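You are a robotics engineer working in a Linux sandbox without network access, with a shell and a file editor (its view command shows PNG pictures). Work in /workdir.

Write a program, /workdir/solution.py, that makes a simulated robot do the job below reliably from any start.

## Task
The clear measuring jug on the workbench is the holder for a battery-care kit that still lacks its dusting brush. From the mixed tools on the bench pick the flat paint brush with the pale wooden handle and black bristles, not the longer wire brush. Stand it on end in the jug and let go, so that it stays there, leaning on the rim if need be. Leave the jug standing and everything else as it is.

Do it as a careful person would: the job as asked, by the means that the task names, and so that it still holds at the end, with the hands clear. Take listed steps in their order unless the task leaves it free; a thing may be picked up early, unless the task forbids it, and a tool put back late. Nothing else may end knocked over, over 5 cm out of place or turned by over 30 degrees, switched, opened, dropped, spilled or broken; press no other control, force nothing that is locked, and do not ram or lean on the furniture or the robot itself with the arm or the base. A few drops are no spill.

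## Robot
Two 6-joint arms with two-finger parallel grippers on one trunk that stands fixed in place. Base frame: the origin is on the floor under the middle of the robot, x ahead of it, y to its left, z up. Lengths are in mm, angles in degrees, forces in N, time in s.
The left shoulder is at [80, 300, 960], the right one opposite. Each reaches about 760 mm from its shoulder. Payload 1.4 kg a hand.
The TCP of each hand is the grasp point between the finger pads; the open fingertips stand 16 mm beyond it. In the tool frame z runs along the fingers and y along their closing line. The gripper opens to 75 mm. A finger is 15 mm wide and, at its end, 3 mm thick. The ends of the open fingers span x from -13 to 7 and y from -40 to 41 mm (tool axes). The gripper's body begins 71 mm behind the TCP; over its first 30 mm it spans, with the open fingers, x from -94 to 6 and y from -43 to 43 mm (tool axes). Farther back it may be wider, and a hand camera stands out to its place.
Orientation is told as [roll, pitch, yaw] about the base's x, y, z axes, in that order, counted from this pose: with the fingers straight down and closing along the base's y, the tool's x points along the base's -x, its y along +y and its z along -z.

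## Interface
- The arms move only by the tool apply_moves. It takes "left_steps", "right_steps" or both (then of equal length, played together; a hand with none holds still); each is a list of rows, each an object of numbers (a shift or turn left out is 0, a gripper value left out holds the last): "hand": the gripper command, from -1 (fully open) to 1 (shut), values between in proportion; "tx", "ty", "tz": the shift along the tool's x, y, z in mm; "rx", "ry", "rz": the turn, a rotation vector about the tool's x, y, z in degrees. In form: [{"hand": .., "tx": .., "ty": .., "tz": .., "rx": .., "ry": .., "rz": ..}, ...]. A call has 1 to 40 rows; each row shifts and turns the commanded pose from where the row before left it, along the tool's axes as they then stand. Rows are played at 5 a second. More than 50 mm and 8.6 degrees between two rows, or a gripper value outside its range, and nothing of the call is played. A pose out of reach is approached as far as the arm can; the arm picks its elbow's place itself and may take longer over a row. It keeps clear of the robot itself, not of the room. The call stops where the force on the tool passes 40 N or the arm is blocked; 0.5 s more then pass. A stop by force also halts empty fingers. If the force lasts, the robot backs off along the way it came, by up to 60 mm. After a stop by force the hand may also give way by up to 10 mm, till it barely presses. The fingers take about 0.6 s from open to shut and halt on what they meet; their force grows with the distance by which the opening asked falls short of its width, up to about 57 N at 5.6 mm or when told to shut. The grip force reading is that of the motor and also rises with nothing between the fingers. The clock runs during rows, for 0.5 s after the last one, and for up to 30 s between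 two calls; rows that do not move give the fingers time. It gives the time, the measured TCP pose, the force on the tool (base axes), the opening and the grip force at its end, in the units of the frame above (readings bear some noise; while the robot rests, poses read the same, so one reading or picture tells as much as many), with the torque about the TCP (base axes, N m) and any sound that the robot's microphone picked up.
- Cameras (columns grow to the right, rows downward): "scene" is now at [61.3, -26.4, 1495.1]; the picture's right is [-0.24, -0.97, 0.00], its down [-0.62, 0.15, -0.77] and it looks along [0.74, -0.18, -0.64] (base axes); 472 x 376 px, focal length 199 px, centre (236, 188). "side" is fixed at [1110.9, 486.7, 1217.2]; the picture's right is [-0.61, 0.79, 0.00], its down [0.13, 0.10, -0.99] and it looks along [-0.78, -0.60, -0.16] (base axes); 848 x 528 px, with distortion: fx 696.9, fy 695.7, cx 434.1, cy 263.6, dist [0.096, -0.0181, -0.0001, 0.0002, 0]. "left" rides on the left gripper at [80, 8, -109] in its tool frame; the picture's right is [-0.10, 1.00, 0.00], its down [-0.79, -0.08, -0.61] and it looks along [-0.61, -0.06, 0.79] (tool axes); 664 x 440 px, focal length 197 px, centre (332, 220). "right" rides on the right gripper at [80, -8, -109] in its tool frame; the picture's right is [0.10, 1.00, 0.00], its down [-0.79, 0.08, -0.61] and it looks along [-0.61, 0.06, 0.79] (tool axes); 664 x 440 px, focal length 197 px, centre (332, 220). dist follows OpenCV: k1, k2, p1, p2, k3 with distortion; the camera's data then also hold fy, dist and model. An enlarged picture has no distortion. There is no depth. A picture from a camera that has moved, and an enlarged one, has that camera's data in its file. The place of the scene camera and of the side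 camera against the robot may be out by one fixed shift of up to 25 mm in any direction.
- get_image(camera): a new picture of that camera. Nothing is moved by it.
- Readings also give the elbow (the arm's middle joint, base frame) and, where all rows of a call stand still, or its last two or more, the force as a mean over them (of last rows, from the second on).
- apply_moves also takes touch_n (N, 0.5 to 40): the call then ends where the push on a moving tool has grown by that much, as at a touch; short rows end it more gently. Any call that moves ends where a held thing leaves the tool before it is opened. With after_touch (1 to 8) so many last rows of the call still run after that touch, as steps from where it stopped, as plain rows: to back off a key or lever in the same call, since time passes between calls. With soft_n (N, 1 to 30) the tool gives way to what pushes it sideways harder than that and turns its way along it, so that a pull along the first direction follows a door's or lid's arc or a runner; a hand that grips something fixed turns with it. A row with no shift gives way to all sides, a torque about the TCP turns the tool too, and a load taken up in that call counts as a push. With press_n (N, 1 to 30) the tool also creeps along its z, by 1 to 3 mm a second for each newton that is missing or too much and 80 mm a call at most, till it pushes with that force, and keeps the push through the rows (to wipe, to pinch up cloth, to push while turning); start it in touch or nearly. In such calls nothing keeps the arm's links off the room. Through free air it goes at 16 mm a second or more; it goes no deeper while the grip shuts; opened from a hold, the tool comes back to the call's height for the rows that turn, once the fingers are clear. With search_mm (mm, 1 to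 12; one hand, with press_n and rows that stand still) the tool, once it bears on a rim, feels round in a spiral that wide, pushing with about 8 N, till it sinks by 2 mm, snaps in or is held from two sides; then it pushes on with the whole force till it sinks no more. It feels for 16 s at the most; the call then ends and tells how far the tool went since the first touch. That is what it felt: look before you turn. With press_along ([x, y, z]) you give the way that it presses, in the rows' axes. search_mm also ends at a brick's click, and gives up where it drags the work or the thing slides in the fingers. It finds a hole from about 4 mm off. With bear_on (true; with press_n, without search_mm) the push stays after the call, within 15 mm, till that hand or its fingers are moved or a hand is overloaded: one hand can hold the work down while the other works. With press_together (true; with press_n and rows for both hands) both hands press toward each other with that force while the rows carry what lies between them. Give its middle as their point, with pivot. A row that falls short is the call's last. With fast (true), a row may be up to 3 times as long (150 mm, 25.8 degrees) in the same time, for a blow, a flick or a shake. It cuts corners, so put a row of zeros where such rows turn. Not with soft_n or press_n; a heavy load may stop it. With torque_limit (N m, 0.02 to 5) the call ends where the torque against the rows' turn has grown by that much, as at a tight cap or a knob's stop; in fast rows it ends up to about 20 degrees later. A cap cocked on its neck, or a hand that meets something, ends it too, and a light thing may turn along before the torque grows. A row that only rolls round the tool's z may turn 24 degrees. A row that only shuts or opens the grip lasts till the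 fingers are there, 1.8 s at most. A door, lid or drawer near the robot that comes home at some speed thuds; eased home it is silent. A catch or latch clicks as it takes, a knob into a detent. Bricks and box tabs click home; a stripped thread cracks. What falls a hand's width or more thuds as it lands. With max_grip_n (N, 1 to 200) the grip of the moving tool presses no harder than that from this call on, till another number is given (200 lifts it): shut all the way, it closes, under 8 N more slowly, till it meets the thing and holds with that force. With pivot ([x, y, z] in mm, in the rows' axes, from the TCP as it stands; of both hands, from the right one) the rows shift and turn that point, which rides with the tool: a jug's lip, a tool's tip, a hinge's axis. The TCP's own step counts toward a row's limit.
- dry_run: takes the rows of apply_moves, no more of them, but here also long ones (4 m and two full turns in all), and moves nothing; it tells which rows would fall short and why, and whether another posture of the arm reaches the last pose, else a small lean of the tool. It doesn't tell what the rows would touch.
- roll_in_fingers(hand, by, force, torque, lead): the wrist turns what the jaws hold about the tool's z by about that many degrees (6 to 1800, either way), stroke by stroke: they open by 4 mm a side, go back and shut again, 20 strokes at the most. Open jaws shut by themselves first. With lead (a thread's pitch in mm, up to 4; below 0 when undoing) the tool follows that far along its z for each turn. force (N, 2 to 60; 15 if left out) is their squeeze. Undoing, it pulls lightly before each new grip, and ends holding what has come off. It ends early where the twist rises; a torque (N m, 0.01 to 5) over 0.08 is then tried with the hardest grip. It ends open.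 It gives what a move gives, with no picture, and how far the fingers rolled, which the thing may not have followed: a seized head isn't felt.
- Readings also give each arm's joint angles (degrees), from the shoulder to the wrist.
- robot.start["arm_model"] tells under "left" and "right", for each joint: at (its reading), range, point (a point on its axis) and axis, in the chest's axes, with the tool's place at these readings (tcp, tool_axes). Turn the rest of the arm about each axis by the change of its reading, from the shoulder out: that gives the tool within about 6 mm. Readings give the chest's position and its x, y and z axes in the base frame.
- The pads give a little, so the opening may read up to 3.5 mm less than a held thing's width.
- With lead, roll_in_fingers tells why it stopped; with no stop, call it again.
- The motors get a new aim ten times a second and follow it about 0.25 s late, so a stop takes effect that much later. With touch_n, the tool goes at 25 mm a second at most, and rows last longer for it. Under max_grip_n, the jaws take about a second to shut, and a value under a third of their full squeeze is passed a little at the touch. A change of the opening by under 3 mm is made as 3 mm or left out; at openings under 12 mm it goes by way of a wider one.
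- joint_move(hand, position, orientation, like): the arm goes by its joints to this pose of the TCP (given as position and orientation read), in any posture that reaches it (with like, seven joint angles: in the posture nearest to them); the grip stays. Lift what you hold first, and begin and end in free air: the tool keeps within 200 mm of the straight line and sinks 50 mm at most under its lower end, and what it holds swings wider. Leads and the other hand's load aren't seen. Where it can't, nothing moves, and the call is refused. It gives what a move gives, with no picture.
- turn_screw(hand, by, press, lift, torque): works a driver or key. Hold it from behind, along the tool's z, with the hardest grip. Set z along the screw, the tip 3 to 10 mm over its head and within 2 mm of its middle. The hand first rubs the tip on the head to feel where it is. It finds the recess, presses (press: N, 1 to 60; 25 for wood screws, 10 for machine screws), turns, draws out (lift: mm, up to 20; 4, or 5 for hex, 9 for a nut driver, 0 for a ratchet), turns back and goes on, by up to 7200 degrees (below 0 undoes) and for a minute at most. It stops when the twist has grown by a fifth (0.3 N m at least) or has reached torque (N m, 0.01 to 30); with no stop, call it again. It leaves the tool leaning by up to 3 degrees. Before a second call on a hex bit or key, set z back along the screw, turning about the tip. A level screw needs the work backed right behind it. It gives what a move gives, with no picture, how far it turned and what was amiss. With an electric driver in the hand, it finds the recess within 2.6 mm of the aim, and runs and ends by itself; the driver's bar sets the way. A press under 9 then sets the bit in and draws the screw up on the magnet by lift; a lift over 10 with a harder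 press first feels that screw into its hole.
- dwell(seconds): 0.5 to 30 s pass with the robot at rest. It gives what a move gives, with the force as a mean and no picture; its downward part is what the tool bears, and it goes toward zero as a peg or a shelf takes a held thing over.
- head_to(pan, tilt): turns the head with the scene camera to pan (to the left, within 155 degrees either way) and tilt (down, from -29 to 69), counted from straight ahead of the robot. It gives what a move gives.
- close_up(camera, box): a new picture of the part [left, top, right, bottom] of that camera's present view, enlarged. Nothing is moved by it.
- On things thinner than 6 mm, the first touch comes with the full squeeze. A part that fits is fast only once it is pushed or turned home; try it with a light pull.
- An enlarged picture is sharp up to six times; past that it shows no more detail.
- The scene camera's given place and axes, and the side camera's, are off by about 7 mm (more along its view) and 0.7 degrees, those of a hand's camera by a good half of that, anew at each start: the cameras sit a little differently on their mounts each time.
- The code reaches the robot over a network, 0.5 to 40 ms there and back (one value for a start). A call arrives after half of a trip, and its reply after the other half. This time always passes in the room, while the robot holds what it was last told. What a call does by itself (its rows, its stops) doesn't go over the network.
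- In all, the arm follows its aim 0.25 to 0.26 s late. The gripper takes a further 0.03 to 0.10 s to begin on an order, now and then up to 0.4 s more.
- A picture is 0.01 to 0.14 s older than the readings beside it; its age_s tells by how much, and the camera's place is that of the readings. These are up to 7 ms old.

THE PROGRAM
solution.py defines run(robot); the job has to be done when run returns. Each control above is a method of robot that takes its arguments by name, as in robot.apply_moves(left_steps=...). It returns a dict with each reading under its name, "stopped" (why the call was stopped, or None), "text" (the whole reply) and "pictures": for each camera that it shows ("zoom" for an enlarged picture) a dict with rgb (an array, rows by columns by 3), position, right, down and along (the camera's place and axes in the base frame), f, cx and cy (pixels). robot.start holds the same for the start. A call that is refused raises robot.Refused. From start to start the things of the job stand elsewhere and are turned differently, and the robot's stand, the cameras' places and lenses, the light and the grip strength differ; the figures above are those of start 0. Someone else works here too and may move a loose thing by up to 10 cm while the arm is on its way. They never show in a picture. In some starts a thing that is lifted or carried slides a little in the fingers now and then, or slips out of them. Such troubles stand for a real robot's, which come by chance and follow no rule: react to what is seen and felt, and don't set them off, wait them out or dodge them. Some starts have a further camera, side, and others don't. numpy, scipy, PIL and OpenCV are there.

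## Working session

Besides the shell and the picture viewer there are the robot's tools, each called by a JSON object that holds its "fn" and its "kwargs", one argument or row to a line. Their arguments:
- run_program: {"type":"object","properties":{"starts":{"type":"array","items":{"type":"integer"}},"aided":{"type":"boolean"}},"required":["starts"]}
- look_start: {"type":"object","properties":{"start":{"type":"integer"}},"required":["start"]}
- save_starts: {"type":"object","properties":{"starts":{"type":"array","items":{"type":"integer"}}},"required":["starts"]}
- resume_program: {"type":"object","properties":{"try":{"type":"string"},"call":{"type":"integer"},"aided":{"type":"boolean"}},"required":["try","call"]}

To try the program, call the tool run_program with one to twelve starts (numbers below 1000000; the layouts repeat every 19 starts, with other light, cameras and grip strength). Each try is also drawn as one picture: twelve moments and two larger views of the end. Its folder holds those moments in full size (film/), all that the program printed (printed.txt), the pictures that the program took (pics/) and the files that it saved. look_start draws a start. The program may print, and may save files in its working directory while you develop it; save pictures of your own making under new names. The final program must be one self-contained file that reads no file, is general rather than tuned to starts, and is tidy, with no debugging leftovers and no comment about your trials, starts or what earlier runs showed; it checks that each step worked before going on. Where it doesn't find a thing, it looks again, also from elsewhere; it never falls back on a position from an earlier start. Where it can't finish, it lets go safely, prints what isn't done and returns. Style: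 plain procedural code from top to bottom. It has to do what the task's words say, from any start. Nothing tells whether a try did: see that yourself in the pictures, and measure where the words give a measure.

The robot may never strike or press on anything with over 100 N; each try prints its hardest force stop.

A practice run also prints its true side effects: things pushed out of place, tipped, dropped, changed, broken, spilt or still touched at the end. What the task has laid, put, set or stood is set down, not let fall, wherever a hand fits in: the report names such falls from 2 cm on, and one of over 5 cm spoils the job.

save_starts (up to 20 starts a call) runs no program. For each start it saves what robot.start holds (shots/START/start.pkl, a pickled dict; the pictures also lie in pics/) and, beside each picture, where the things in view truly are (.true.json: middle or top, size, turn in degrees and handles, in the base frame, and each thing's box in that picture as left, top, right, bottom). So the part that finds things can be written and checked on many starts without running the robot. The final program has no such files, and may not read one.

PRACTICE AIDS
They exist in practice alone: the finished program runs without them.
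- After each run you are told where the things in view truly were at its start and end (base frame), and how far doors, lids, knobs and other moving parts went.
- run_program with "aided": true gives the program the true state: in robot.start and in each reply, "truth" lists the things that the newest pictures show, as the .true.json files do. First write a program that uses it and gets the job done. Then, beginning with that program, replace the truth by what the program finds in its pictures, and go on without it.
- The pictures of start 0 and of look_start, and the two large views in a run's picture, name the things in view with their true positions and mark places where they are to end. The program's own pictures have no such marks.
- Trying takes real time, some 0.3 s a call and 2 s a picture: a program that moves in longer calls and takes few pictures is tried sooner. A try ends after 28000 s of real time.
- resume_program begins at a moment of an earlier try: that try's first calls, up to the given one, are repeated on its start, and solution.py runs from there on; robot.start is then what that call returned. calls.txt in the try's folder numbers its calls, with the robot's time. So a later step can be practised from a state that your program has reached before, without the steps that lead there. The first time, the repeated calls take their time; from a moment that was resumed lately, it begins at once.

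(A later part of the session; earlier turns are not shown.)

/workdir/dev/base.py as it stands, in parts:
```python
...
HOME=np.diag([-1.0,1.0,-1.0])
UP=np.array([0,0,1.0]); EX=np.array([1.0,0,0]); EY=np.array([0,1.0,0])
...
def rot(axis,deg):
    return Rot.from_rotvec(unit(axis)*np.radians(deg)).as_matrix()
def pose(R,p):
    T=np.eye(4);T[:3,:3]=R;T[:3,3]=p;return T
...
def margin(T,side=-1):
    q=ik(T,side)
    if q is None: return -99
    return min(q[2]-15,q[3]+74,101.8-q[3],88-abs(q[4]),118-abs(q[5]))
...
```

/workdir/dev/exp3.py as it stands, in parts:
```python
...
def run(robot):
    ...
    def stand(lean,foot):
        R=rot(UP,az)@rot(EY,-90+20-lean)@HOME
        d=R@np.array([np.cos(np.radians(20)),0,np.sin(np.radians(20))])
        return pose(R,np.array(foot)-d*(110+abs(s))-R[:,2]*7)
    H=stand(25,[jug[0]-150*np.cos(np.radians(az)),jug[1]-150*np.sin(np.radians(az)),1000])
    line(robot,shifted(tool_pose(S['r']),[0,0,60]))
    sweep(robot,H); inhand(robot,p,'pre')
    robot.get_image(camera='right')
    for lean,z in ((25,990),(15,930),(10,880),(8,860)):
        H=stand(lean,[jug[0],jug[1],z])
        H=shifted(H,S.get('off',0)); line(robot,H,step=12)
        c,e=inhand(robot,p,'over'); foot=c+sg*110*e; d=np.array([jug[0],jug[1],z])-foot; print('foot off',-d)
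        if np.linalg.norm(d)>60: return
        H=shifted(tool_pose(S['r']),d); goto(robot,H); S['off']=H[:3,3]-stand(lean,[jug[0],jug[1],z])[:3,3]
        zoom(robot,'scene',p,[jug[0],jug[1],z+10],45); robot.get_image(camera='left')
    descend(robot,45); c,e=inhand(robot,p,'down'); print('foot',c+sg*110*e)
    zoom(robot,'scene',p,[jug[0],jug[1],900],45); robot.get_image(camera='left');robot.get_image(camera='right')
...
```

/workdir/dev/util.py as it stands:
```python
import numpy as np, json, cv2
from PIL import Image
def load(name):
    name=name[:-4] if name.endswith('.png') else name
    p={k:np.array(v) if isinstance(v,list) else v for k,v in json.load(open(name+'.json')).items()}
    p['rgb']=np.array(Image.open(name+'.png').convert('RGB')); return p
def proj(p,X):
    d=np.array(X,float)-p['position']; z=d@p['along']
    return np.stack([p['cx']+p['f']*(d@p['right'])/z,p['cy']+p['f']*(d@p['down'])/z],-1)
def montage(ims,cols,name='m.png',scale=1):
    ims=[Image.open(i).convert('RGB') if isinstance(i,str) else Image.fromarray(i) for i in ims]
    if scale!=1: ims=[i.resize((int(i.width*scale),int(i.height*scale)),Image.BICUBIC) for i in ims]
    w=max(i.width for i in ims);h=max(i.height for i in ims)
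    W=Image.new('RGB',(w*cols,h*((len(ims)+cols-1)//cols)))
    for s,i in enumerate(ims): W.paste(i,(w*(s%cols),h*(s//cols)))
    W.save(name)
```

```bash
cd /workdir; R=runs/007_start0; python3 - <<'E'
import sys,glob; sys.path.insert(0,'dev')
from util import *
fs=sorted(glob.glob('runs/007_start0/pics/*.png'))[-15:]
print([f.split('/')[-1] for f in fs]); montage([f for f in fs][3:],4,scale=.75)
E
grep -n 'lift\|shut' $R/printed.txt | cut -c1-140
```

```text
['087_zoom.png', '090_zoom.png', '091_left.png', '093_zoom.png', '096_zoom.png', '097_left.png', '120_zoom.png', '121_zoom.png', '122_left.png', '123_right.png', '125_zoom.png', '128_zoom.png', '129_zoom.png', '130_left.png', '131_right.png']
2:shut brush [ 578. -195.  828.] 170.0 0 [820.0, 837.0] in tool [-19.6  -4.   33.9] [ 46.6  -0.8 -33.4] 50.5 [([630.0, 135.0, 892.0], -90.0,
3:lift brush [ 569. -198.  855.] 170.0 3 [841.0, 869.0] in tool [-19.3  -4.   35.2] [ 46.   -0.8 -34.2] 50.5 [([630.0, 135.0, 892.0], -90.0,
7:shut brush [ 509. -264.  828.] -88.0 0 [820.0, 837.0] in tool [40.6 -1.  24.7] [-53.8   2.1 -19.6] 50.2 [([630.0, 135.0, 892.0], -90.0, 0)
8:lift brush [ 502. -265.  859.] -88.0 3 [849.0, 869.0] in tool [39.  -0.8 25.7] [-53.5   1.1 -20.6] 50.2 [([630.0, 135.0, 892.0], -90.0, 0)
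```

View /workdir/m.png

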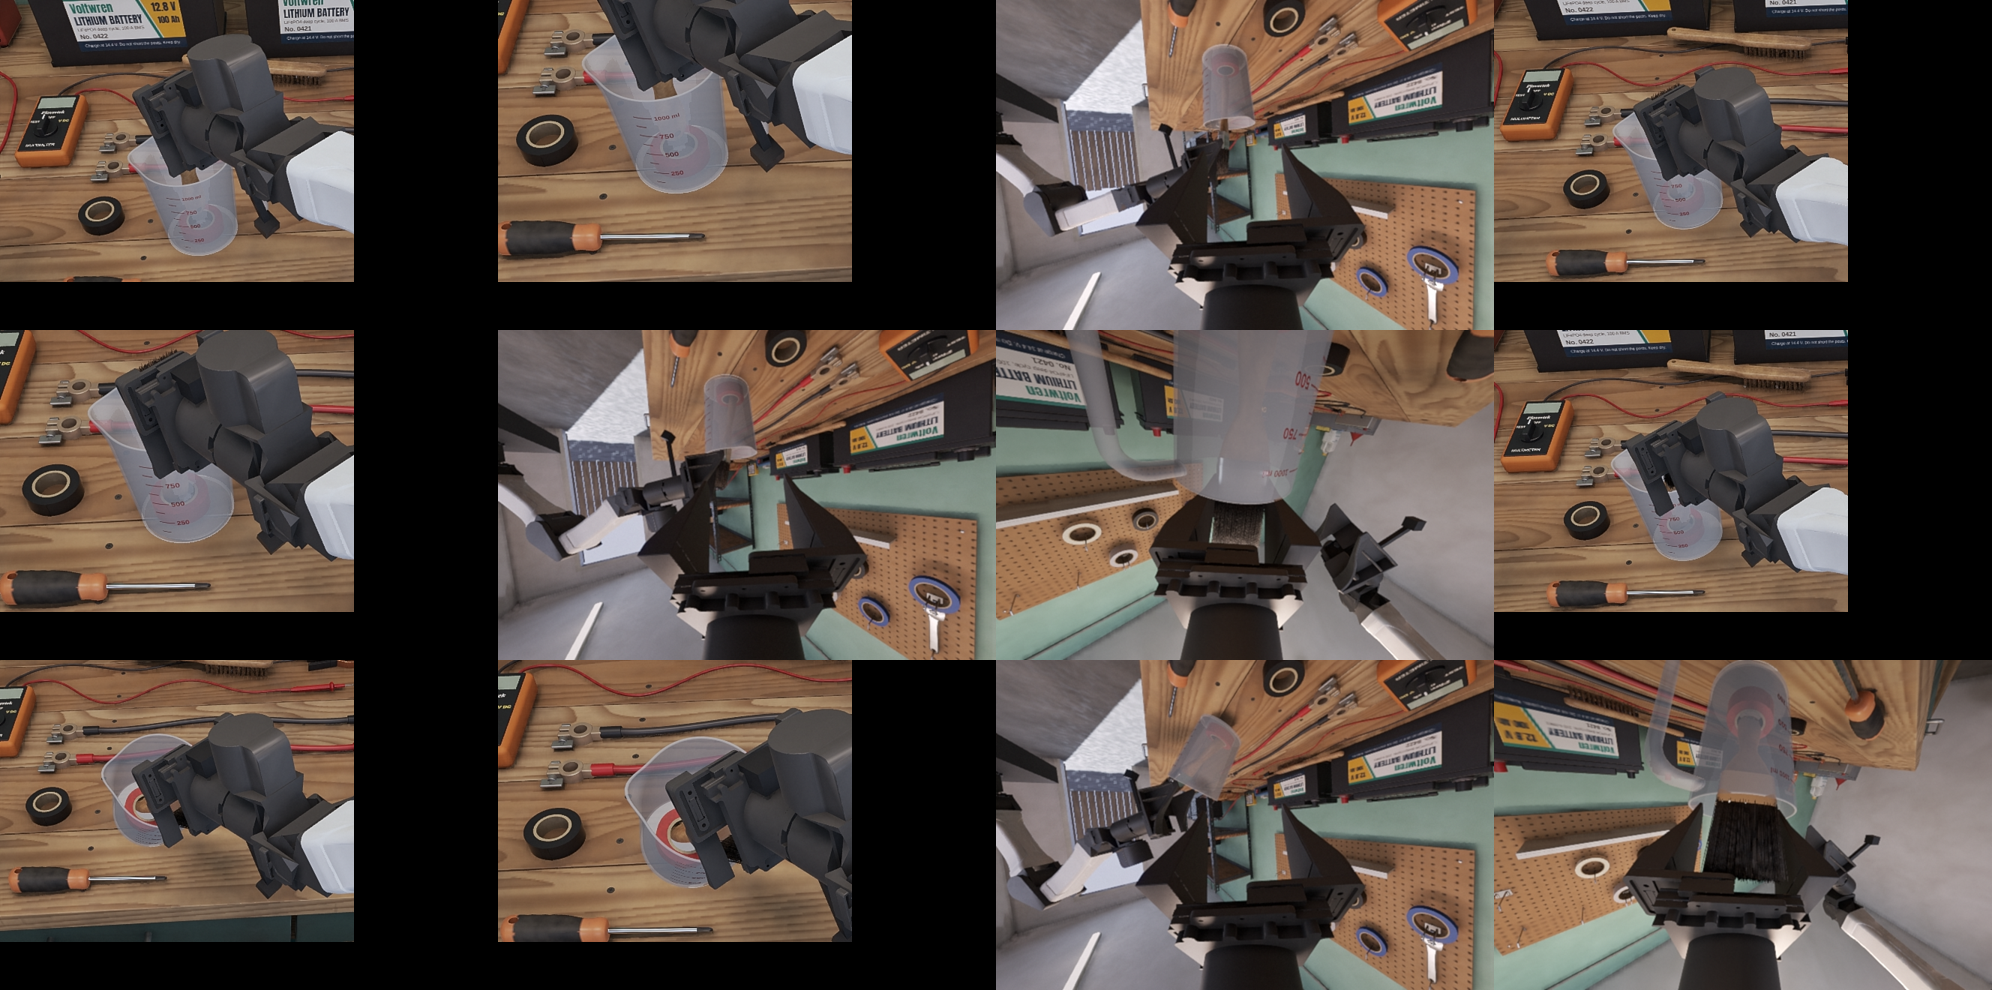

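```bash
cd /workdir; sed -i "s/for lean,z in ((25,990),(15,930),(10,880),(8,860))/for lean,z in ((20,990),(15,930),(15,880),(15,865))/" dev/exp3.py; (cat dev/base.py; echo "MODE='bristle'"; cat dev/exp3.py) > solution.py
```

```text
(no output)
```

{"fn": "run_program", "kwargs": {
  "starts": [0],
  "aided": true
}}

```text
start 0: the program ran to its end; ended at 90 s after 110 calls; force stops 0; side effects: none; picture: runs/008_start0/film.png
truly, at the start (base frame, mm): paint brush middle [578.0, -195.0, 828.0], turned 169.0 degrees; measuring jug middle [630.0, 135.0, 892.0], turned -90.0 degrees; cross screwdriver middle [520.0, 220.0, 835.0], turned -90.0 degrees; insulating tape middle [660.0, 300.0, 829.0], turned -90.0 degrees; insulating tape middle [630.0, 150.0, 833.0], turned -90.0 degrees; right bench drawer middle [691.0, -337.0, 701.0], slid to 0.0 (shut 0.0, open 360.0); middle bench drawer middle [691.0, 230.0, 701.0], slid to 0.0 (shut 0.0, open 360.0); left red link clamp middle [765.0, 291.0, 827.0], turned -90.0 degrees; wing nut of the black inverter clamp middle [773.0, -299.0, 827.0], turned to 0.0 degrees (shut 0.0, open 180.0); right red link clamp middle [765.0, -211.0, 827.0], turned 90.0 degrees; wing nut of the right red link clamp middle [782.0, -241.0, 828.0], turned to -0.0 degrees (shut 0.0, open 180.0); black inverter clamp middle [790.0, -329.0, 827.0], turned -90.0 degrees; left black link clamp middle [835.0, 291.0, 827.0], turned -90.0 degrees
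truly, at the end (base frame, mm): paint brush middle [614.0, 137.0, 919.0], turned 40.0 degrees; measuring jug middle [630.0, 135.0, 892.0], turned -90.0 degrees; insulating tape middle [620.0, 143.0, 833.0], turned -95.0 degrees; cross screwdriver middle [520.0, 220.0, 835.0], turned -90.0 degrees; insulating tape middle [660.0, 300.0, 829.0], turned -90.0 degrees; wing nut of the left red link clamp middle [748.0, 320.0, 827.0], turned to 0.0 degrees (shut 0.0, open 180.0); red link cable middle [773.0, 40.0, 826.0]; left red link clamp middle [765.0, 291.0, 827.0], turned -90.0 degrees; multimeter dial middle [835.0, 415.0, 861.0], turned to 0.0 degrees (shut -50.0, open 50.0); wing nut of the left black link clamp middle [818.0, 320.0, 827.0], turned to 0.0 degrees (shut 0.0, open 180.0); black link cable middle [843.0, 40.0, 826.0]; left black link clamp middle [835.0, 291.0, 827.0], turned -90.0 degrees; multimeter middle [866.0, 415.0, 837.0], turned -90.0 degrees; middle bench drawer middle [691.0, 230.0, 701.0], slid to 0.0 (shut 0.0, open 360.0); right red link clamp middle [765.0, -211.0, 827.0], turned 90.0 degrees; wing nut of the right red link clamp middle [782.0, -241.0, 828.0], turned to -0.0 degrees (shut 0.0, open 180.0)
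truly, parts that move: right bench drawer slides from 0 (shut) to 360 (open) mm: 0 at the start, 0 to 0 on the way, 0 at the end; middle bench drawer slides from 0 (shut) to 360 (open) mm: 0 at the start, 0 to 0 on the way, 0 at the end; wing nut of the black inverter clamp turns from 0 (shut) to 180 (open) degrees: 0 at the start, 0 to 0 on the way, 0 at the end; wing nut of the right red link clamp turns from 0 (shut) to 180 (open) degrees: -0 at the start, -0 to -0 on the way, -0 at the end; wing nut of the right black link clamp turns from 0 (shut) to 180 (open) degrees: -0 at the start, -0 to -0 on the way, -0 at the end; multimeter dial turns from -50 (shut) to 50 (open) degrees: 0 at the start, 0 to 0 on the way, 0 at the end; wing nut of the left red link clamp turns from 0 (shut) to 180 (open) degrees: 0 at the start, 0 to 0 on the way, 0 at the end; wing nut of the left black link clamp turns from 0 (shut) to 180 (open) degrees: 0 at the start, 0 to 0 on the way, 0 at the end
tool [-19.1  -3.7  36.1] [ 46.4  -1.4 -33.6] 50.2 [([630.0, 135.0, 892.0], -90.0, 0), ([630.0, 150.0, 833.0], -90.0, 0)]
descend [871.8 868.3 866.4 860.6 857.4 854.1 849.8 846.6 842.4 841.4 840.8] [3.4, -0.1, 5.4]
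down brush [ 510. -264.  833.] -89.0 5 [816.0, 849.0] in tool [-27.9   0.5  30. ] [ 47.8  -1.1 -31.6] 50.2 [([630.0, 135.0, 892.0], -90.0, 0), ([630.0, 150.0, 833.0], -90.0, 0)]
descend [861.3 855.9 853.8 850.3 847.1 840.  839.5 839.2] [-4.3, -1.7, 3.2]
shut brush [ 516. -263.  829.] -92.0 0 [820.0, 837.0] in tool [66.7  1.8 34.3] [54.   3.1 19. ] 30.4 [([630.0, 135.0, 892.0], -90.0, 0), ([630.0, 150.0, 833.0], -90.0, 0)]
lift brush [ 523. -257.  868.] -92.0 2 [856.0, 881.0] in tool [65.8  3.8 36.3] [53.9  3.9 19. ] 30.4 [([630.0, 135.0, 892.0], -90.0, 0), ([630.0, 150.0, 833.0], -90.0, 0)]
pre brush [ 485.   27. 1067.] 50.0 107 [958.0, 1176.0] in tool [83.2 -1.5 38. ] [54.4  2.8 17.9] 30.4 [([630.0, 135.0, 892.0], -90.0, 0), ([630.0, 150.0, 833.0], -90.0, 0)]
over brush [ 601.  132. 1089.] 48.0 110 [982.0, 1197.0] in tool [85.2 -0.1 37.9] [54.6  2.8 17. ] 30.4 [([630.0, 135.0, 892.0], -90.0, 0), ([630.0, 150.0, 833.0], -90.0, 0)]
foot off [-5.2  9.2 -4.9]
over brush [ 612.  123. 1045.] 50.0 104 [935.0, 1154.0] in tool [83.8 -1.5 38. ] [54.4  2.8 17.6] 30.4 [([630.0, 135.0, 892.0], -90.0, 0), ([630.0, 150.0, 833.0], -90.0, 0)]
foot off [-0.8 -6.4  8.3]
over brush [614. 130. 991.] 50.0 104 [881.0, 1101.0] in tool [84.6 -2.5 36.8] [54.8  2.6 16.4] 30.4 [([630.0, 135.0, 892.0], -90.0, 0), ([630.0, 150.0, 833.0], -90.0, 0)]
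foot off [-0.7 -1.3  3.7]
over brush [615. 131. 977.] 49.0 104 [867.0, 1087.0] in tool [83.9 -2.5 37.6] [54.4  2.9 17.9] 30.4 [([630.0, 135.0, 892.0], -90.0, 0), ([630.0, 150.0, 833.0], -90.0, 0)]
foot off [1.9 1.3 5.2]
descend [1054.6 1055.7 1053.1 1050.6 1050.7 1049.6 1046.4 1046.1 1041.  1037.5 1037.  1036.3 1035.4 1034.9 1034. ] [1.0, -0.3, 3.1]
down brush [618. 134. 950.] 46.0 108 [841.0, 1058.0] in tool [83.6 -2.3 36.8] [54.5  2.7 17.5] 30.4 [([630.0, 135.0, 892.0], -90.0, 0), ([630.0, 150.0, 833.0], -90.0, 0)]
foot [640.4 158.1 845. ]
open brush [614. 137. 919.] 40.0 122 [821.0, 1018.0] in tool [108.8   3.2  38.6] [48.5  1.9 30.4] 74.9 [([630.0, 135.0, 892.0], -90.0, 0), ([620.0, 143.0, 833.0], -95.0, 0)]
end brush [614. 137. 919.] 40.0 122 [821.0, 1018.0] in tool [106.9   2.6 129.3] [47.3  1.9 32.3] 74.9 [([630.0, 135.0, 892.0], -90.0, 0), ([620.0, 143.0, 833.0], -95.0, 0)]
foot [656.2 174.1 824.5] lean 30.738779002023236
```

```bash
cd /workdir; python3 - <<'E'
import sys,glob; sys.path.insert(0,'dev')
from util import *
fs=sorted(glob.glob('runs/008_start0/pics/*.png'))
z=[f for f in fs if 'zoom' in f]; l=[f for f in fs if 'left' in f]; r=[f for f in fs if 'right' in f]
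sel=[z[-15],z[-13],z[-11],z[-4],l[1],l[2],l[-2],l[-1],r[-4],r[-3],r[-2],z[-1]]
print([f.split('/')[-1] for f in sel]); montage(sel,4,scale=.75)
E
```

```text
['059_zoom.png', '070_zoom.png', '078_zoom.png', '114_zoom.png', '076_left.png', '081_left.png', '115_left.png', '123_left.png', '060_right.png', '068_right.png', '116_right.png', '122_zoom.png']
```

View /workdir/m.png

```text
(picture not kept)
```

```bash
cd /workdir; ls . dev runs; cat runs/008_start0/printed.txt | cut -c1-150 | head -5; python3 - <<'E'
import sys,glob; sys.path.insert(0,'dev')
from util import *
fs=sorted(glob.glob('runs/008_start0/film/*.png')); print([f.split('/')[-1] for f in fs])
E
```

```text
.:
dev
m.png
pics
runs
shots
solution.py
start0
summ.py

dev:
base.py
exp1.py
exp2.py
exp3.py
kin.py
mt.py
t1.py
t2.py
util.py

runs:
002_start0
003_start0
004_start0
005_start0
006_start0
007_start0
008_start0
descend [863.7 859.2 855.1 851.6 847.2 845.2 844.8] [-1.2, -0.9, 5.5]
shut brush [ 580. -198.  829.] 170.0 0 [819.0, 838.0] in tool [-20.5  -4.8  34.6] [ 45.9  -1.3 -34.2] 50.2 [([630.0, 135.0, 892.0], -90.0, 0), ([630.0
lift brush [ 572. -200.  855.] 170.0 3 [842.0, 868.0] in tool [-19.1  -3.7  36.1] [ 46.4  -1.4 -33.6] 50.2 [([630.0, 135.0, 892.0], -90.0, 0), ([630.0
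descend [871.8 868.3 866.4 860.6 857.4 854.1 849.8 846.6 842.4 841.4 840.8] [3.4, -0.1, 5.4]
down brush [ 510. -264.  833.] -89.0 5 [816.0, 849.0] in tool [-27.9   0.5  30. ] [ 47.8  -1.1 -31.6] 50.2 [([630.0, 135.0, 892.0], -90.0, 0), ([630.0
['00_0s.png', '01_3s.png', '02_15s.png', '03_20s.png', '04_33s.png', '05_38s.png', '06_52s.png', '07_61s.png', '08_71s.png', '09_77s.png', '10_90s.png', '11_90s.png']
```

View /workdir/runs/008_start0/film.png

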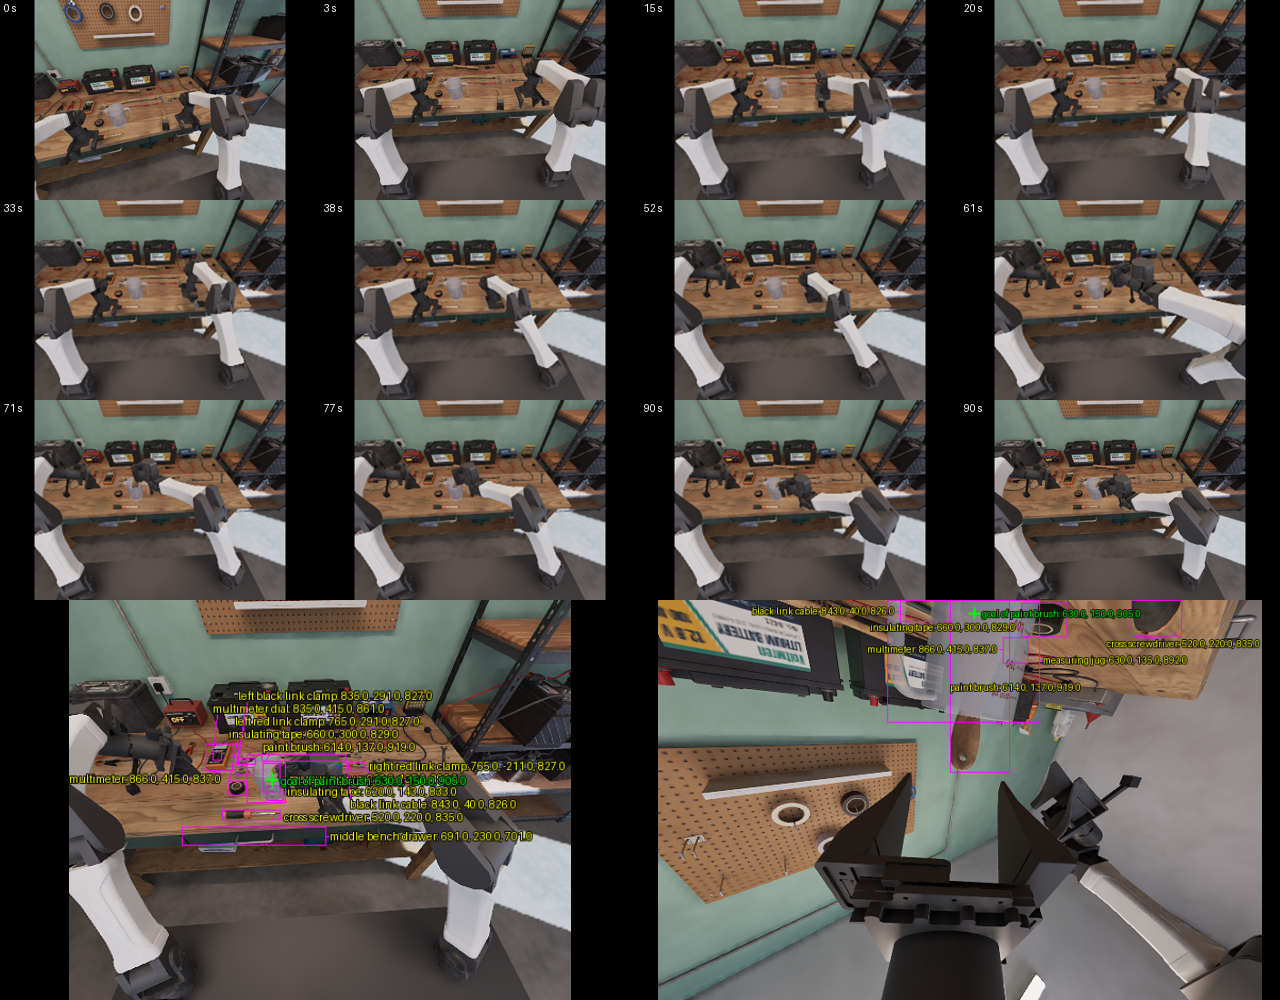

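```bash
cd /workdir; cat > dev/t3.py <<'E'
import sys; sys.path.insert(0,'dev')
from base import *
import itertools,pickle
CAM=np.array([80,8,-109.]);CR=np.array([[-.1,1,0],[-.79,-.08,-.61],[-.61,-.06,.79]])
hull=np.array([(0,41,16),(0,-41,16),(7,65,-71),(7,-65,-71),(-94,65,-71),(-94,-65,-71),(98,0,-109)])
res=[]
for az,pitch,roll,vaz,dist,h in itertools.product(range(-60,11,10),range(0,71,10),range(-90,91,30),(-50,-60,-70,-80),(180,220),(110,140,170)):
    R=rot(UP,az)@rot(EY,pitch-90)@HOME@rot(UP,roll)
    cam=np.array([-dist*np.cos(np.radians(vaz)),-dist*np.sin(np.radians(vaz)),145+h])
    tcp=cam-R@CAM
    pts=np.array([(x,y,z) for x in(-50,50) for y in(-50,50) for z in (0,145)]+[(0,0,245),(-30,-30,245)])
    c=((pts-cam)@R)@CR.T
    if c[:,2].min()<=0: continue
    uv=c[:,:2]/c[:,2:]*197+[332,220]
    if uv[:,0].min()<30 or uv[:,0].max()>634 or uv[:,1].min()<20 or uv[:,1].max()>420: continue
    if ((uv[:,1]>180)&(abs(uv[:,0]-332)<40+(uv[:,1]-140))).any(): continue
    H=hull@R.T+tcp; clear=np.hypot(H[:,0],H[:,1]).min()
    if clear<130: continue
    m=min(margin(pose(R,tcp+[x,y,820]),1) for x in(520,650) for y in(30,170))
    if m>10: res.append((m,az,pitch,roll,vaz,dist,h,clear,tcp,uv.min(0),uv.max(0)))
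for key in (lambda r:np.degrees(np.arctan2(r[6],r[5]))-r[4]*.5+min(r[0],35)*.7,):
    for r in sorted(res,key=key,reverse=True)[:12]: print(*[np.round(x) for x in r])
print(len(res))
for s in range(20):
    d=pickle.load(open(f'shots/{s}/start.pkl','rb')); print([c for c,p in d['pictures'].items() if 'dist' in p],end='')
E
python3 dev/t3.py
```

```text
0
['side']['side']['side']['side']['side']['side']['side']['side']['side']['side']['side']['side']['side']['side']['side']['side']['side']['side']['side']['side']
```

```bash
cd /workdir; python3 - <<'E'
s=open('dev/t3.py').read()
s=s.replace("(-50,-60,-70,-80),(180,220),(110,140,170)","(-40,-50,-60,-70,-80),(200,240,280),(60,90,120,150,180)").replace("range(-60,11,10)","range(-80,11,10)").replace("if clear<130","if clear<120").replace("[(0,0,245),(-30,-30,245)]","[(0,0,225),(-20,-20,225)]")
s=s[:s.index("for s in range(20)")]
open('dev/t3.py','w').write(s)
E
python3 dev/t3.py
```

```text
42.0 -30 30 60 -50 280 180 128.0 [-121.   96.  299.] [179.  41.] [333. 178.]
27.0 -40 30 60 -60 280 180 128.0 [-102.  115.  299.] [177.  36.] [333. 178.]
46.0 -30 20 60 -50 280 150 130.0 [-118.   94.  289.] [125.  20.] [319. 175.]
28.0 -40 40 60 -50 280 180 136.0 [-147.   91.  280.] [245.  29.] [385. 165.]
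42.0 -30 40 60 -40 280 180 136.0 [-160.   64.  280.] [248.  34.] [385. 165.]
52.0 -20 30 60 -40 280 180 128.0 [-135.   73.  299.] [182.  47.] [333. 177.]
15.0 -50 0 90 -60 280 180 154.0 [-131.  108.  317.] [38. 63.] [265. 188.]
16.0 -50 60 60 -50 240 180 129.0 [-157.   73.  247.] [320.  26.] [472. 171.]
28.0 -40 40 60 -50 280 150 136.0 [-147.   91.  250.] [257.  36.] [402. 177.]
28.0 -40 0 90 -50 280 150 154.0 [-148.   83.  287.] [54. 60.] [286. 190.]
43.0 -30 40 60 -40 280 150 136.0 [-160.   64.  250.] [261.  41.] [402. 177.]
54.0 -20 20 60 -40 280 150 130.0 [-133.   72.  289.] [128.  27.] [319. 175.]
116
```

```bash
cd /workdir; cat > dev/p1_geometry.py <<'E'
"""Stand the paint brush, bristles down, in the measuring jug.

The right hand does the work; the left hand only lends its camera for a second view of the jug.
Poses are 4x4 matrices in the base frame, lengths are in mm and angles in degrees.
Brush frame: origin at the middle of the bristle tips (the foot), x toward the handle, z through the flat side.
Jug frame: origin under the middle of its floor, z up, x toward its handle.
"""
import itertools

import cv2
import numpy as np
from scipy.spatial.transform import Rotation

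X, Y, Z = np.eye(3)
FINGERS_DOWN = np.diag([-1.0, 1.0, -1.0])
SHOULDERS = {"left": np.array([60.0, 300.0, 960.0]), "right": np.array([60.0, -300.0, 960.0])}
UPPER_ARM, FOREARM, WRIST_LINK = 264.0, 252.2, 73.6
WRIST_TO_TCP = np.array([42.3, 0.0, 167.1])
FINGERTIPS = np.array([(0, y, 16) for y in (-41, 41)])
HAND_BODY = np.array([(x, y, z) for x, z in ((7, -71), (-45, -71), (-94, -71), (-43, -170)) for y in (-65, 0, 65)]
                     + [(x, y, z) for x, z in ((100, -109), (85, -88)) for y in (-28, 12)])

BENCH = 820.0
BRUSH_LENGTH, BRISTLE_END, FERRULE_END = 220.0, 58.0, 95.0
BRUSH_STATIONS = [0, 58, 95, 105, 116, 130, 140, 160, 183, 198, 210, 217]
BRUSH_HALF_WIDTH = [25.5, 24.5, 24, 21.5, 16.5, 11.5, 10.5, 12.2, 15.2, 15, 12, 7]
BRUSH_HALF_DEPTH = [6, 8, 8.5, 7, 7, 6.5, 6.5, 6.5, 6.5, 6.5, 6, 4]
BRUSH_LYING = BENCH + 8.5
FERRULE_GRIP, HANDLE_GRIP = 78.0, 176.0
JUG_HEIGHT, JUG_BASE_RADIUS, JUG_RIM_RADIUS = 145.0, 49.0, 59.5
TAPE_TOP = 23.0

now = {}
aim = {}


# ---------------------------------------------------------------- geometry

def turn(axis, degrees):
    return Rotation.from_rotvec(np.radians(degrees) * np.asarray(axis)).as_matrix()


def pose(axes, origin):
    matrix = np.eye(4)
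    matrix[:3, :3], matrix[:3, 3] = axes, origin
    return matrix


def shifted(matrix, shift):
    return pose(matrix[:3, :3], matrix[:3, 3] + shift)


def placed(matrix, points):
    """Points given in the frame of one pose, or of each in a stack of poses, in the base frame."""
    return np.asarray(points) @ np.swapaxes(matrix[..., :3, :3], -1, -2) + matrix[..., None, :3, 3]


def distance(first, second):
    return np.linalg.norm(first[:3, 3] - second[:3, 3])


def angle(first, second):
    return np.degrees(Rotation.from_matrix(first[:3, :3].T @ second[:3, :3]).magnitude())


def between(first, second, share):
    swivel = Rotation.from_matrix(first[:3, :3].T @ second[:3, :3]).as_rotvec()
    return pose(first[:3, :3] @ Rotation.from_rotvec(swivel * share).as_matrix(),
                first[:3, 3] + (second[:3, 3] - first[:3, 3]) * share)


def bearing(vector):
    return np.degrees(np.arctan2(vector[1], vector[0]))


def joints_for(tool, hand):
    """Base yaw, upper arm pitch, elbow bend, wrist pitch, yaw and roll; None when out of reach."""
    wrist = tool[:3, 3] - tool[:3, :3] @ WRIST_TO_TCP - SHOULDERS[hand]
    yaw = np.arctan2(wrist[1], wrist[0])
    x, _, z = tool[:3, :3].T @ turn(Z, np.degrees(yaw))
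    slope = np.arctan2(z[2], z[0])
    out = np.hypot(wrist[0], wrist[1]) - 20 - WRIST_LINK * np.cos(slope)
    up = wrist[2] - WRIST_LINK * np.sin(slope)
    cosine = (out ** 2 + up ** 2 - UPPER_ARM ** 2 - FOREARM ** 2) / (2 * UPPER_ARM * FOREARM)
    if abs(cosine) >= 1:
        return None
    bend = np.arccos(cosine)
    pitch = np.arctan2(up, out) + np.arctan2(FOREARM * np.sin(bend), UPPER_ARM + FOREARM * cosine)
    unrolled = np.array([np.sin(slope), 0, -np.cos(slope)])
    roll = np.arctan2(x @ np.cross(z, unrolled), x @ unrolled)
    return np.degrees([yaw, pitch, bend, pitch - bend - slope, np.arcsin(np.clip(z[1], -1, 1)), roll])


def tool_for(joints, hand):
    _, pitch, bend, wrist_pitch, wrist_yaw, roll = np.radians(joints)
    slopes = np.array([pitch, pitch - bend, pitch - bend - wrist_pitch])
    links = np.array([UPPER_ARM, FOREARM, WRIST_LINK])
    wrist = np.array([20 + links @ np.cos(slopes), 0, links @ np.sin(slopes)])
    z = np.array([np.cos(slopes[2]) * np.cos(wrist_yaw), np.sin(wrist_yaw), np.sin(slopes[2]) * np.cos(wrist_yaw)])
    unrolled = np.array([np.sin(slopes[2]), 0, -np.cos(slopes[2])])
    x = unrolled * np.cos(roll) + np.cross(z, unrolled) * np.sin(roll)
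    axes, base = np.column_stack([x, np.cross(z, x), z]), turn(Z, joints[0])
    return pose(base @ axes, base @ (wrist + axes @ WRIST_TO_TCP) + SHOULDERS[hand])


def slack(tool, hand="right"):
    """How many degrees the tightest joint has to spare in this pose; below zero it can't be reached."""
    joints = joints_for(tool, hand)
    if joints is None:
        return -90.0
    return min(joints[2] - 12, joints[3] + 74, 102 - joints[3], 88 - abs(joints[4]), 118 - abs(joints[5]))


def room(points, jug):
    """The least distance of the points from the jug with its spout and handle."""
    x, y, z = placed(np.linalg.inv(jug), points).T
    beside = np.minimum(np.hypot(x, y) - 70, np.hypot(x - 85, y) - 18)
    return np.maximum(beside, z - JUG_HEIGHT).min()


def hand_room(tool, jug):
    return room(placed(tool, np.vstack([FINGERTIPS, HAND_BODY])), jug)


def brush_points(brush, border=0.0):
    """A grid of points over the brush's outline, widened by a border."""
    along = np.linspace(-border, BRUSH_LENGTH + border, 16)
    half = np.interp(along, BRUSH_STATIONS, BRUSH_HALF_WIDTH) + border
    return placed(brush, [(x, share * y, 0) for x, y in zip(along, half) for share in (-1, -0.5, 0, 0.5, 1)])


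E
cat > dev/p2_motion.py <<'E'
# ---------------------------------------------------------------- moving

def tool_now(hand="right"):
    axes = Rotation.from_euler("xyz", now[hand + "_orientation"], degrees=True).as_matrix()
    return pose(axes @ FINGERS_DOWN, now[hand + "_position"])


def play(robot, path, hand="right"):
    """Lead the commanded pose through the poses of the path. False if the robot stopped on the way."""
    rows = []
    for before, after in zip([aim[hand]] + path, path):
        step = np.linalg.inv(before) @ after
        numbers = [*step[:3, 3], *Rotation.from_matrix(step[:3, :3]).as_rotvec(degrees=True)]
        rows.append(dict(zip(("tx", "ty", "tz", "rx", "ry", "rz"), map(float, numbers))))
    for first in range(0, len(rows), 40):
        now.update(robot.apply_moves(**{hand + "_steps": rows[first:first + 40]}))
        if now["stopped"]:
            print("The move was stopped:", now["stopped"])
            aim[hand] = tool_now(hand)
            return False
    aim[hand] = path[-1]
    return True


def eased(pose_at, stride, start):
    """Poses along a curve from its share 0 to 1, starting and ending gently, at most a stride apart."""
    for count in itertools.count(1):
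        path = [pose_at(share) for share in (1 - np.cos(np.linspace(0, np.pi, count + 1)[1:])) / 2]
        if all(distance(a, b) <= stride and angle(a, b) <= stride / 5 for a, b in zip([start] + path, path)):
            return path


def go_straight(robot, goal, hand="right", stride=25):
    start = aim[hand]
    return play(robot, eased(lambda share: between(start, goal, share), stride, start), hand)


def swing(robot, goal, hand="right", stride=35):
    """Go to the goal with all joints turning evenly, which keeps them within their ranges."""
    first, last = joints_for(aim[hand], hand), joints_for(goal, hand)
    if first is None or last is None:
        return go_straight(robot, goal, hand, stride)
    return play(robot, eased(lambda share: tool_for(first + (last - first) * share, hand), stride, aim[hand]), hand)


def settle(robot, goal, tolerance=2.5):
    """Go to the goal, then take out what the soft joints leave undone."""
    if not go_straight(robot, goal, stride=18):
        return False
    for _ in range(4):
        miss = goal[:3, 3] - tool_now()[:3, 3]
        if np.linalg.norm(miss) < tolerance:
            break
        if np.linalg.norm(miss) > 30 or not go_straight(robot, shifted(aim["right"], 0.8 * miss)):
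            return False
    return True


def lower(robot, goal):
    """Sink in short steps to the goal's height, steering toward it. True if the hand came to bear on something."""
    heights, pushes = [tool_now()[2, 3]], []
    while heights[-1] > goal[2, 3] + 1.5:
        step = np.clip(0.4 * (goal[:3, 3] - tool_now()[:3, 3]), -2, 2)
        step[2] = -4
        if not play(robot, [shifted(aim["right"], step)]):
            return True
        heights.append(tool_now()[2, 3])
        pushes.append(now["right_force"][2])
        under_way = len(heights) > 3 and heights[0] - heights[-3] > 4
        stalled = len(heights) > 3 and heights[-3] - heights[-1] < 2.5
        if stalled and (under_way and pushes[-1] > np.median(pushes[:-2]) + 1.2 or len(heights) > 8 and heights[-6] - heights[-1] < 4):
            return True
    return False


def set_fingers(robot, opening):
    """Open the right hand to this width; 0 shuts it firmly. Returns the width reached."""
    now.update(robot.apply_moves(right_steps=[{"hand": 1 - opening / 37.5}]))
    return now["right_opening"]


def park(robot, hand):
    """Raise the hand and take it aside, out of the head camera's view of the bench."""
    side = np.sign(SHOULDERS[hand][1])
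    raised = [shifted(aim[hand], Z * rise) for rise in (90, 60, 30) if aim[hand][2, 3] + rise < 1010]
    raised = [goal for goal in raised if slack(goal, hand) > 0]
    if raised:
        go_straight(robot, raised[0], hand)
    swing(robot, pose(turn(Z, 25 * side) @ turn(Y, -25) @ FINGERS_DOWN, [390, 455 * side, 1020]), hand)


E
cat > dev/exp4.py <<'E'
import pickle
np.set_printoptions(precision=1,suppress=True,linewidth=200)
LOG=[]
def project(picture, points):
    local = (points - picture['position']) @ np.array([picture['right'], picture['down'], picture['along']]).T
    return local[..., :2] / np.maximum(local[..., 2:], 1) * picture['f'] + [picture['cx'], picture['cy']]
def tr(r,n): return next((t for t in r['truth'] if t['name']==n),None)
def true_brush(r):
    b=tr(r,'paint brush')
    if b is None: return None
    c=np.array(b['centre']); x=np.array(b['handles'][0])-c; x/=np.linalg.norm(x)
    y=np.array([np.sin(np.radians(b['yaw'])),-np.cos(np.radians(b['yaw'])),0]); y-=x*(x@y); y/=np.linalg.norm(y)
    return pose(np.c_[x,y,np.cross(x,y)],c-110*x)
FULL={}
def shot(robot,cam,tag,centre=None,half=None,**extra):
    if centre is None:
        r=robot.get_image(camera=cam); p=r['pictures'][cam]; FULL[cam]=p
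    else:
        p=FULL[cam]; u,v=project(p,np.array(centre,float)); H,W=p['rgb'].shape[:2]
        h=half*p['f']/((np.array(centre)-p['position'])@p['along']); hv=h*H/W
        u=np.clip(u,h,W-h);v=np.clip(v,hv,H-hv)
        r=robot.close_up(camera=cam,box=[int(u-h),int(v-hv),int(u+h),int(v+hv)]); p=r['pictures']['zoom']
    LOG.append(dict(tag=tag,cam=cam,pic=p,truth=r['truth'],brush=true_brush(r),tool=tool_now(),left=tool_now('left'),opening=now['right_opening'],**extra))
    return r
def grip(s,facing,tilt,roll):
    R=turn(X,roll)@np.diag([-facing,facing,-1.0])@turn(Y,tilt)
    return pose(R,s*X-7*R[:,2])
def flat(B): return pose(turn(Z,bearing(B[:3,0])),[B[0,3],B[1,3],BRUSH_LYING])
def pick(robot,plan,tag):
    for k in range(4):
        park(robot,'right')
        B=flat(true_brush(shot(robot,'scene','wide',[570,-100,820],430)))
        shot(robot,'scene','brush',placed(B,[110*X])[0],150)
        g=plan(B); G=B@g
        h=max(h for h in (40,60,80,100) if h==40 or slack(shifted(G,h*Z))>5)
        swing(robot,shifted(G,h*Z)); shot(robot,'right','hover'+tag)
        settle(robot,shifted(G,30*Z)); r=shot(robot,'right','low'+tag)
        if distance(flat(true_brush(r)),B)<6:
            print('touch',lower(robot,shifted(G,-18*Z)),tool_now()[:3,3]-G[:3,3],now['right_force'])
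            if set_fingers(robot,0)>10: break
            set_fingers(robot,75)
    held=np.linalg.inv(tool_now())@B
    shot(robot,'right','shut'+tag,held=held)
    go_straight(robot,shifted(tool_now(),45*Z),stride=12); shot(robot,'right','lift'+tag,held=held)
    return B,held
def standing(jug,lean,foot):
    az=bearing(jug-SHOULDERS['right'])
    return pose(turn(Z,az)@turn(Y,-90-lean),jug+turn(Z,az)@foot)
def state(robot,jug,tag):
    r=shot(robot,'scene',tag,jug+130*Z,160); B=true_brush(r); az=bearing(jug-SHOULDERS['right'])
    print(tag,'foot',(B[:3,3]-jug)@turn(Z,az),'lean %.0f'%np.degrees(np.arccos(B[2,0])),now['right_force'],[(t['centre'],t['yaw'],t['tilt']) for t in r['truth'] if 'tape' in t['name'] and t['centre'][2]>830 or 'jug' in t['name']])
    return B
def work(robot):
    now.update(robot.start)
    for h in SHOULDERS: aim[h]=tool_now(h)
    jug=np.array(tr(robot.start,'measuring jug')['centre'])+[0,15,-72]
    park(robot,'left')
    now.update(robot.head_to(pan=-5,tilt=50)); shot(robot,'scene','full')
    B,held=pick(robot,lambda B:max((grip(78,f,a,b) for f in(1,-1) for a in range(-35,21,5) for b in(-10,-5,0,5,10)),key=lambda g:min(slack(B@g),slack(shifted(B@g,60*Z))+5,40)-abs(g[2,1])*100-abs(g[0,2])*10),'F')
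    opts=[pose(turn(Z,y),[jug[0]-110,-270-110*np.sign(y),BRUSH_LYING])@np.linalg.inv(held) for y in (90,-90)]
    P=max(opts,key=slack)
    settle(robot,shifted(P,30*Z)); shot(robot,'right','overF',held=held); print('set',lower(robot,shifted(P,-20*Z)),tool_now()[:3,3]-P[:3,3])
    set_fingers(robot,75)
    B,held=pick(robot,lambda B:B is not None and grip(176,1,20,0),'H')
    shot(robot,'scene','jug',jug+100*Z,160)
    swing(robot,pose(turn(Z,-30)@turn(Y,-60)@FINGERS_DOWN@turn(Z,60),jug+[-125,110,299]),'left')
    shot(robot,'left','leftfull'); shot(robot,'left','jug',jug+110*Z,230)
    go_straight(robot,shifted(aim['right'],40*Z))
    swing(robot,standing(jug,25,np.array([-170,-60,60]))@np.linalg.inv(held),stride=25); shot(robot,'right','upright',held=held)
    go_straight(robot,standing(jug,25,np.array([-170,-60,195]))@np.linalg.inv(held))
    for z in (195,165):
        goal=standing(jug,LEAN,np.array([U,0,z])); settle(robot,goal@np.linalg.inv(held))
        shot(robot,'right','above',held=held); shot(robot,'left','above',jug+150*Z,230,held=held); shot(robot,'scene','above',jug+150*Z,160,held=held)
        B=true_brush(shot(robot,'left','edge',placed(goal,[100*X])[0],150) if z==195 else {'truth':LOG[-1]['truth']})
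        held=np.linalg.inv(tool_now())@B
    goal=standing(jug,LEAN,np.array([U,0,50])); settle(robot,goal@np.linalg.inv(held)); state(robot,jug,'in')
    goal=standing(jug,LEAN,np.array([U,0,23])); print('touch',lower(robot,goal@np.linalg.inv(held))); state(robot,jug,'down')
    set_fingers(robot,45); state(robot,jug,'half'); set_fingers(robot,75)
    T=tool_now(); go_straight(robot,shifted(T,-T[:3,2]*90+[0,0,25]),stride=12)
    shot(robot,'right','after'); shot(robot,'left','after',jug+130*Z,230)
    park(robot,'right'); state(robot,jug,'end'); shot(robot,'left','end',jug+130*Z,230)
def run(robot):
    try: work(robot)
    finally: pickle.dump(LOG,open('log.pkl','wb'))
LEAN=16;U=-8
E
cat dev/p1_geometry.py dev/p2_motion.py dev/exp4.py > solution.py; python3 -c "import solution"
```

```text
(no output)
```

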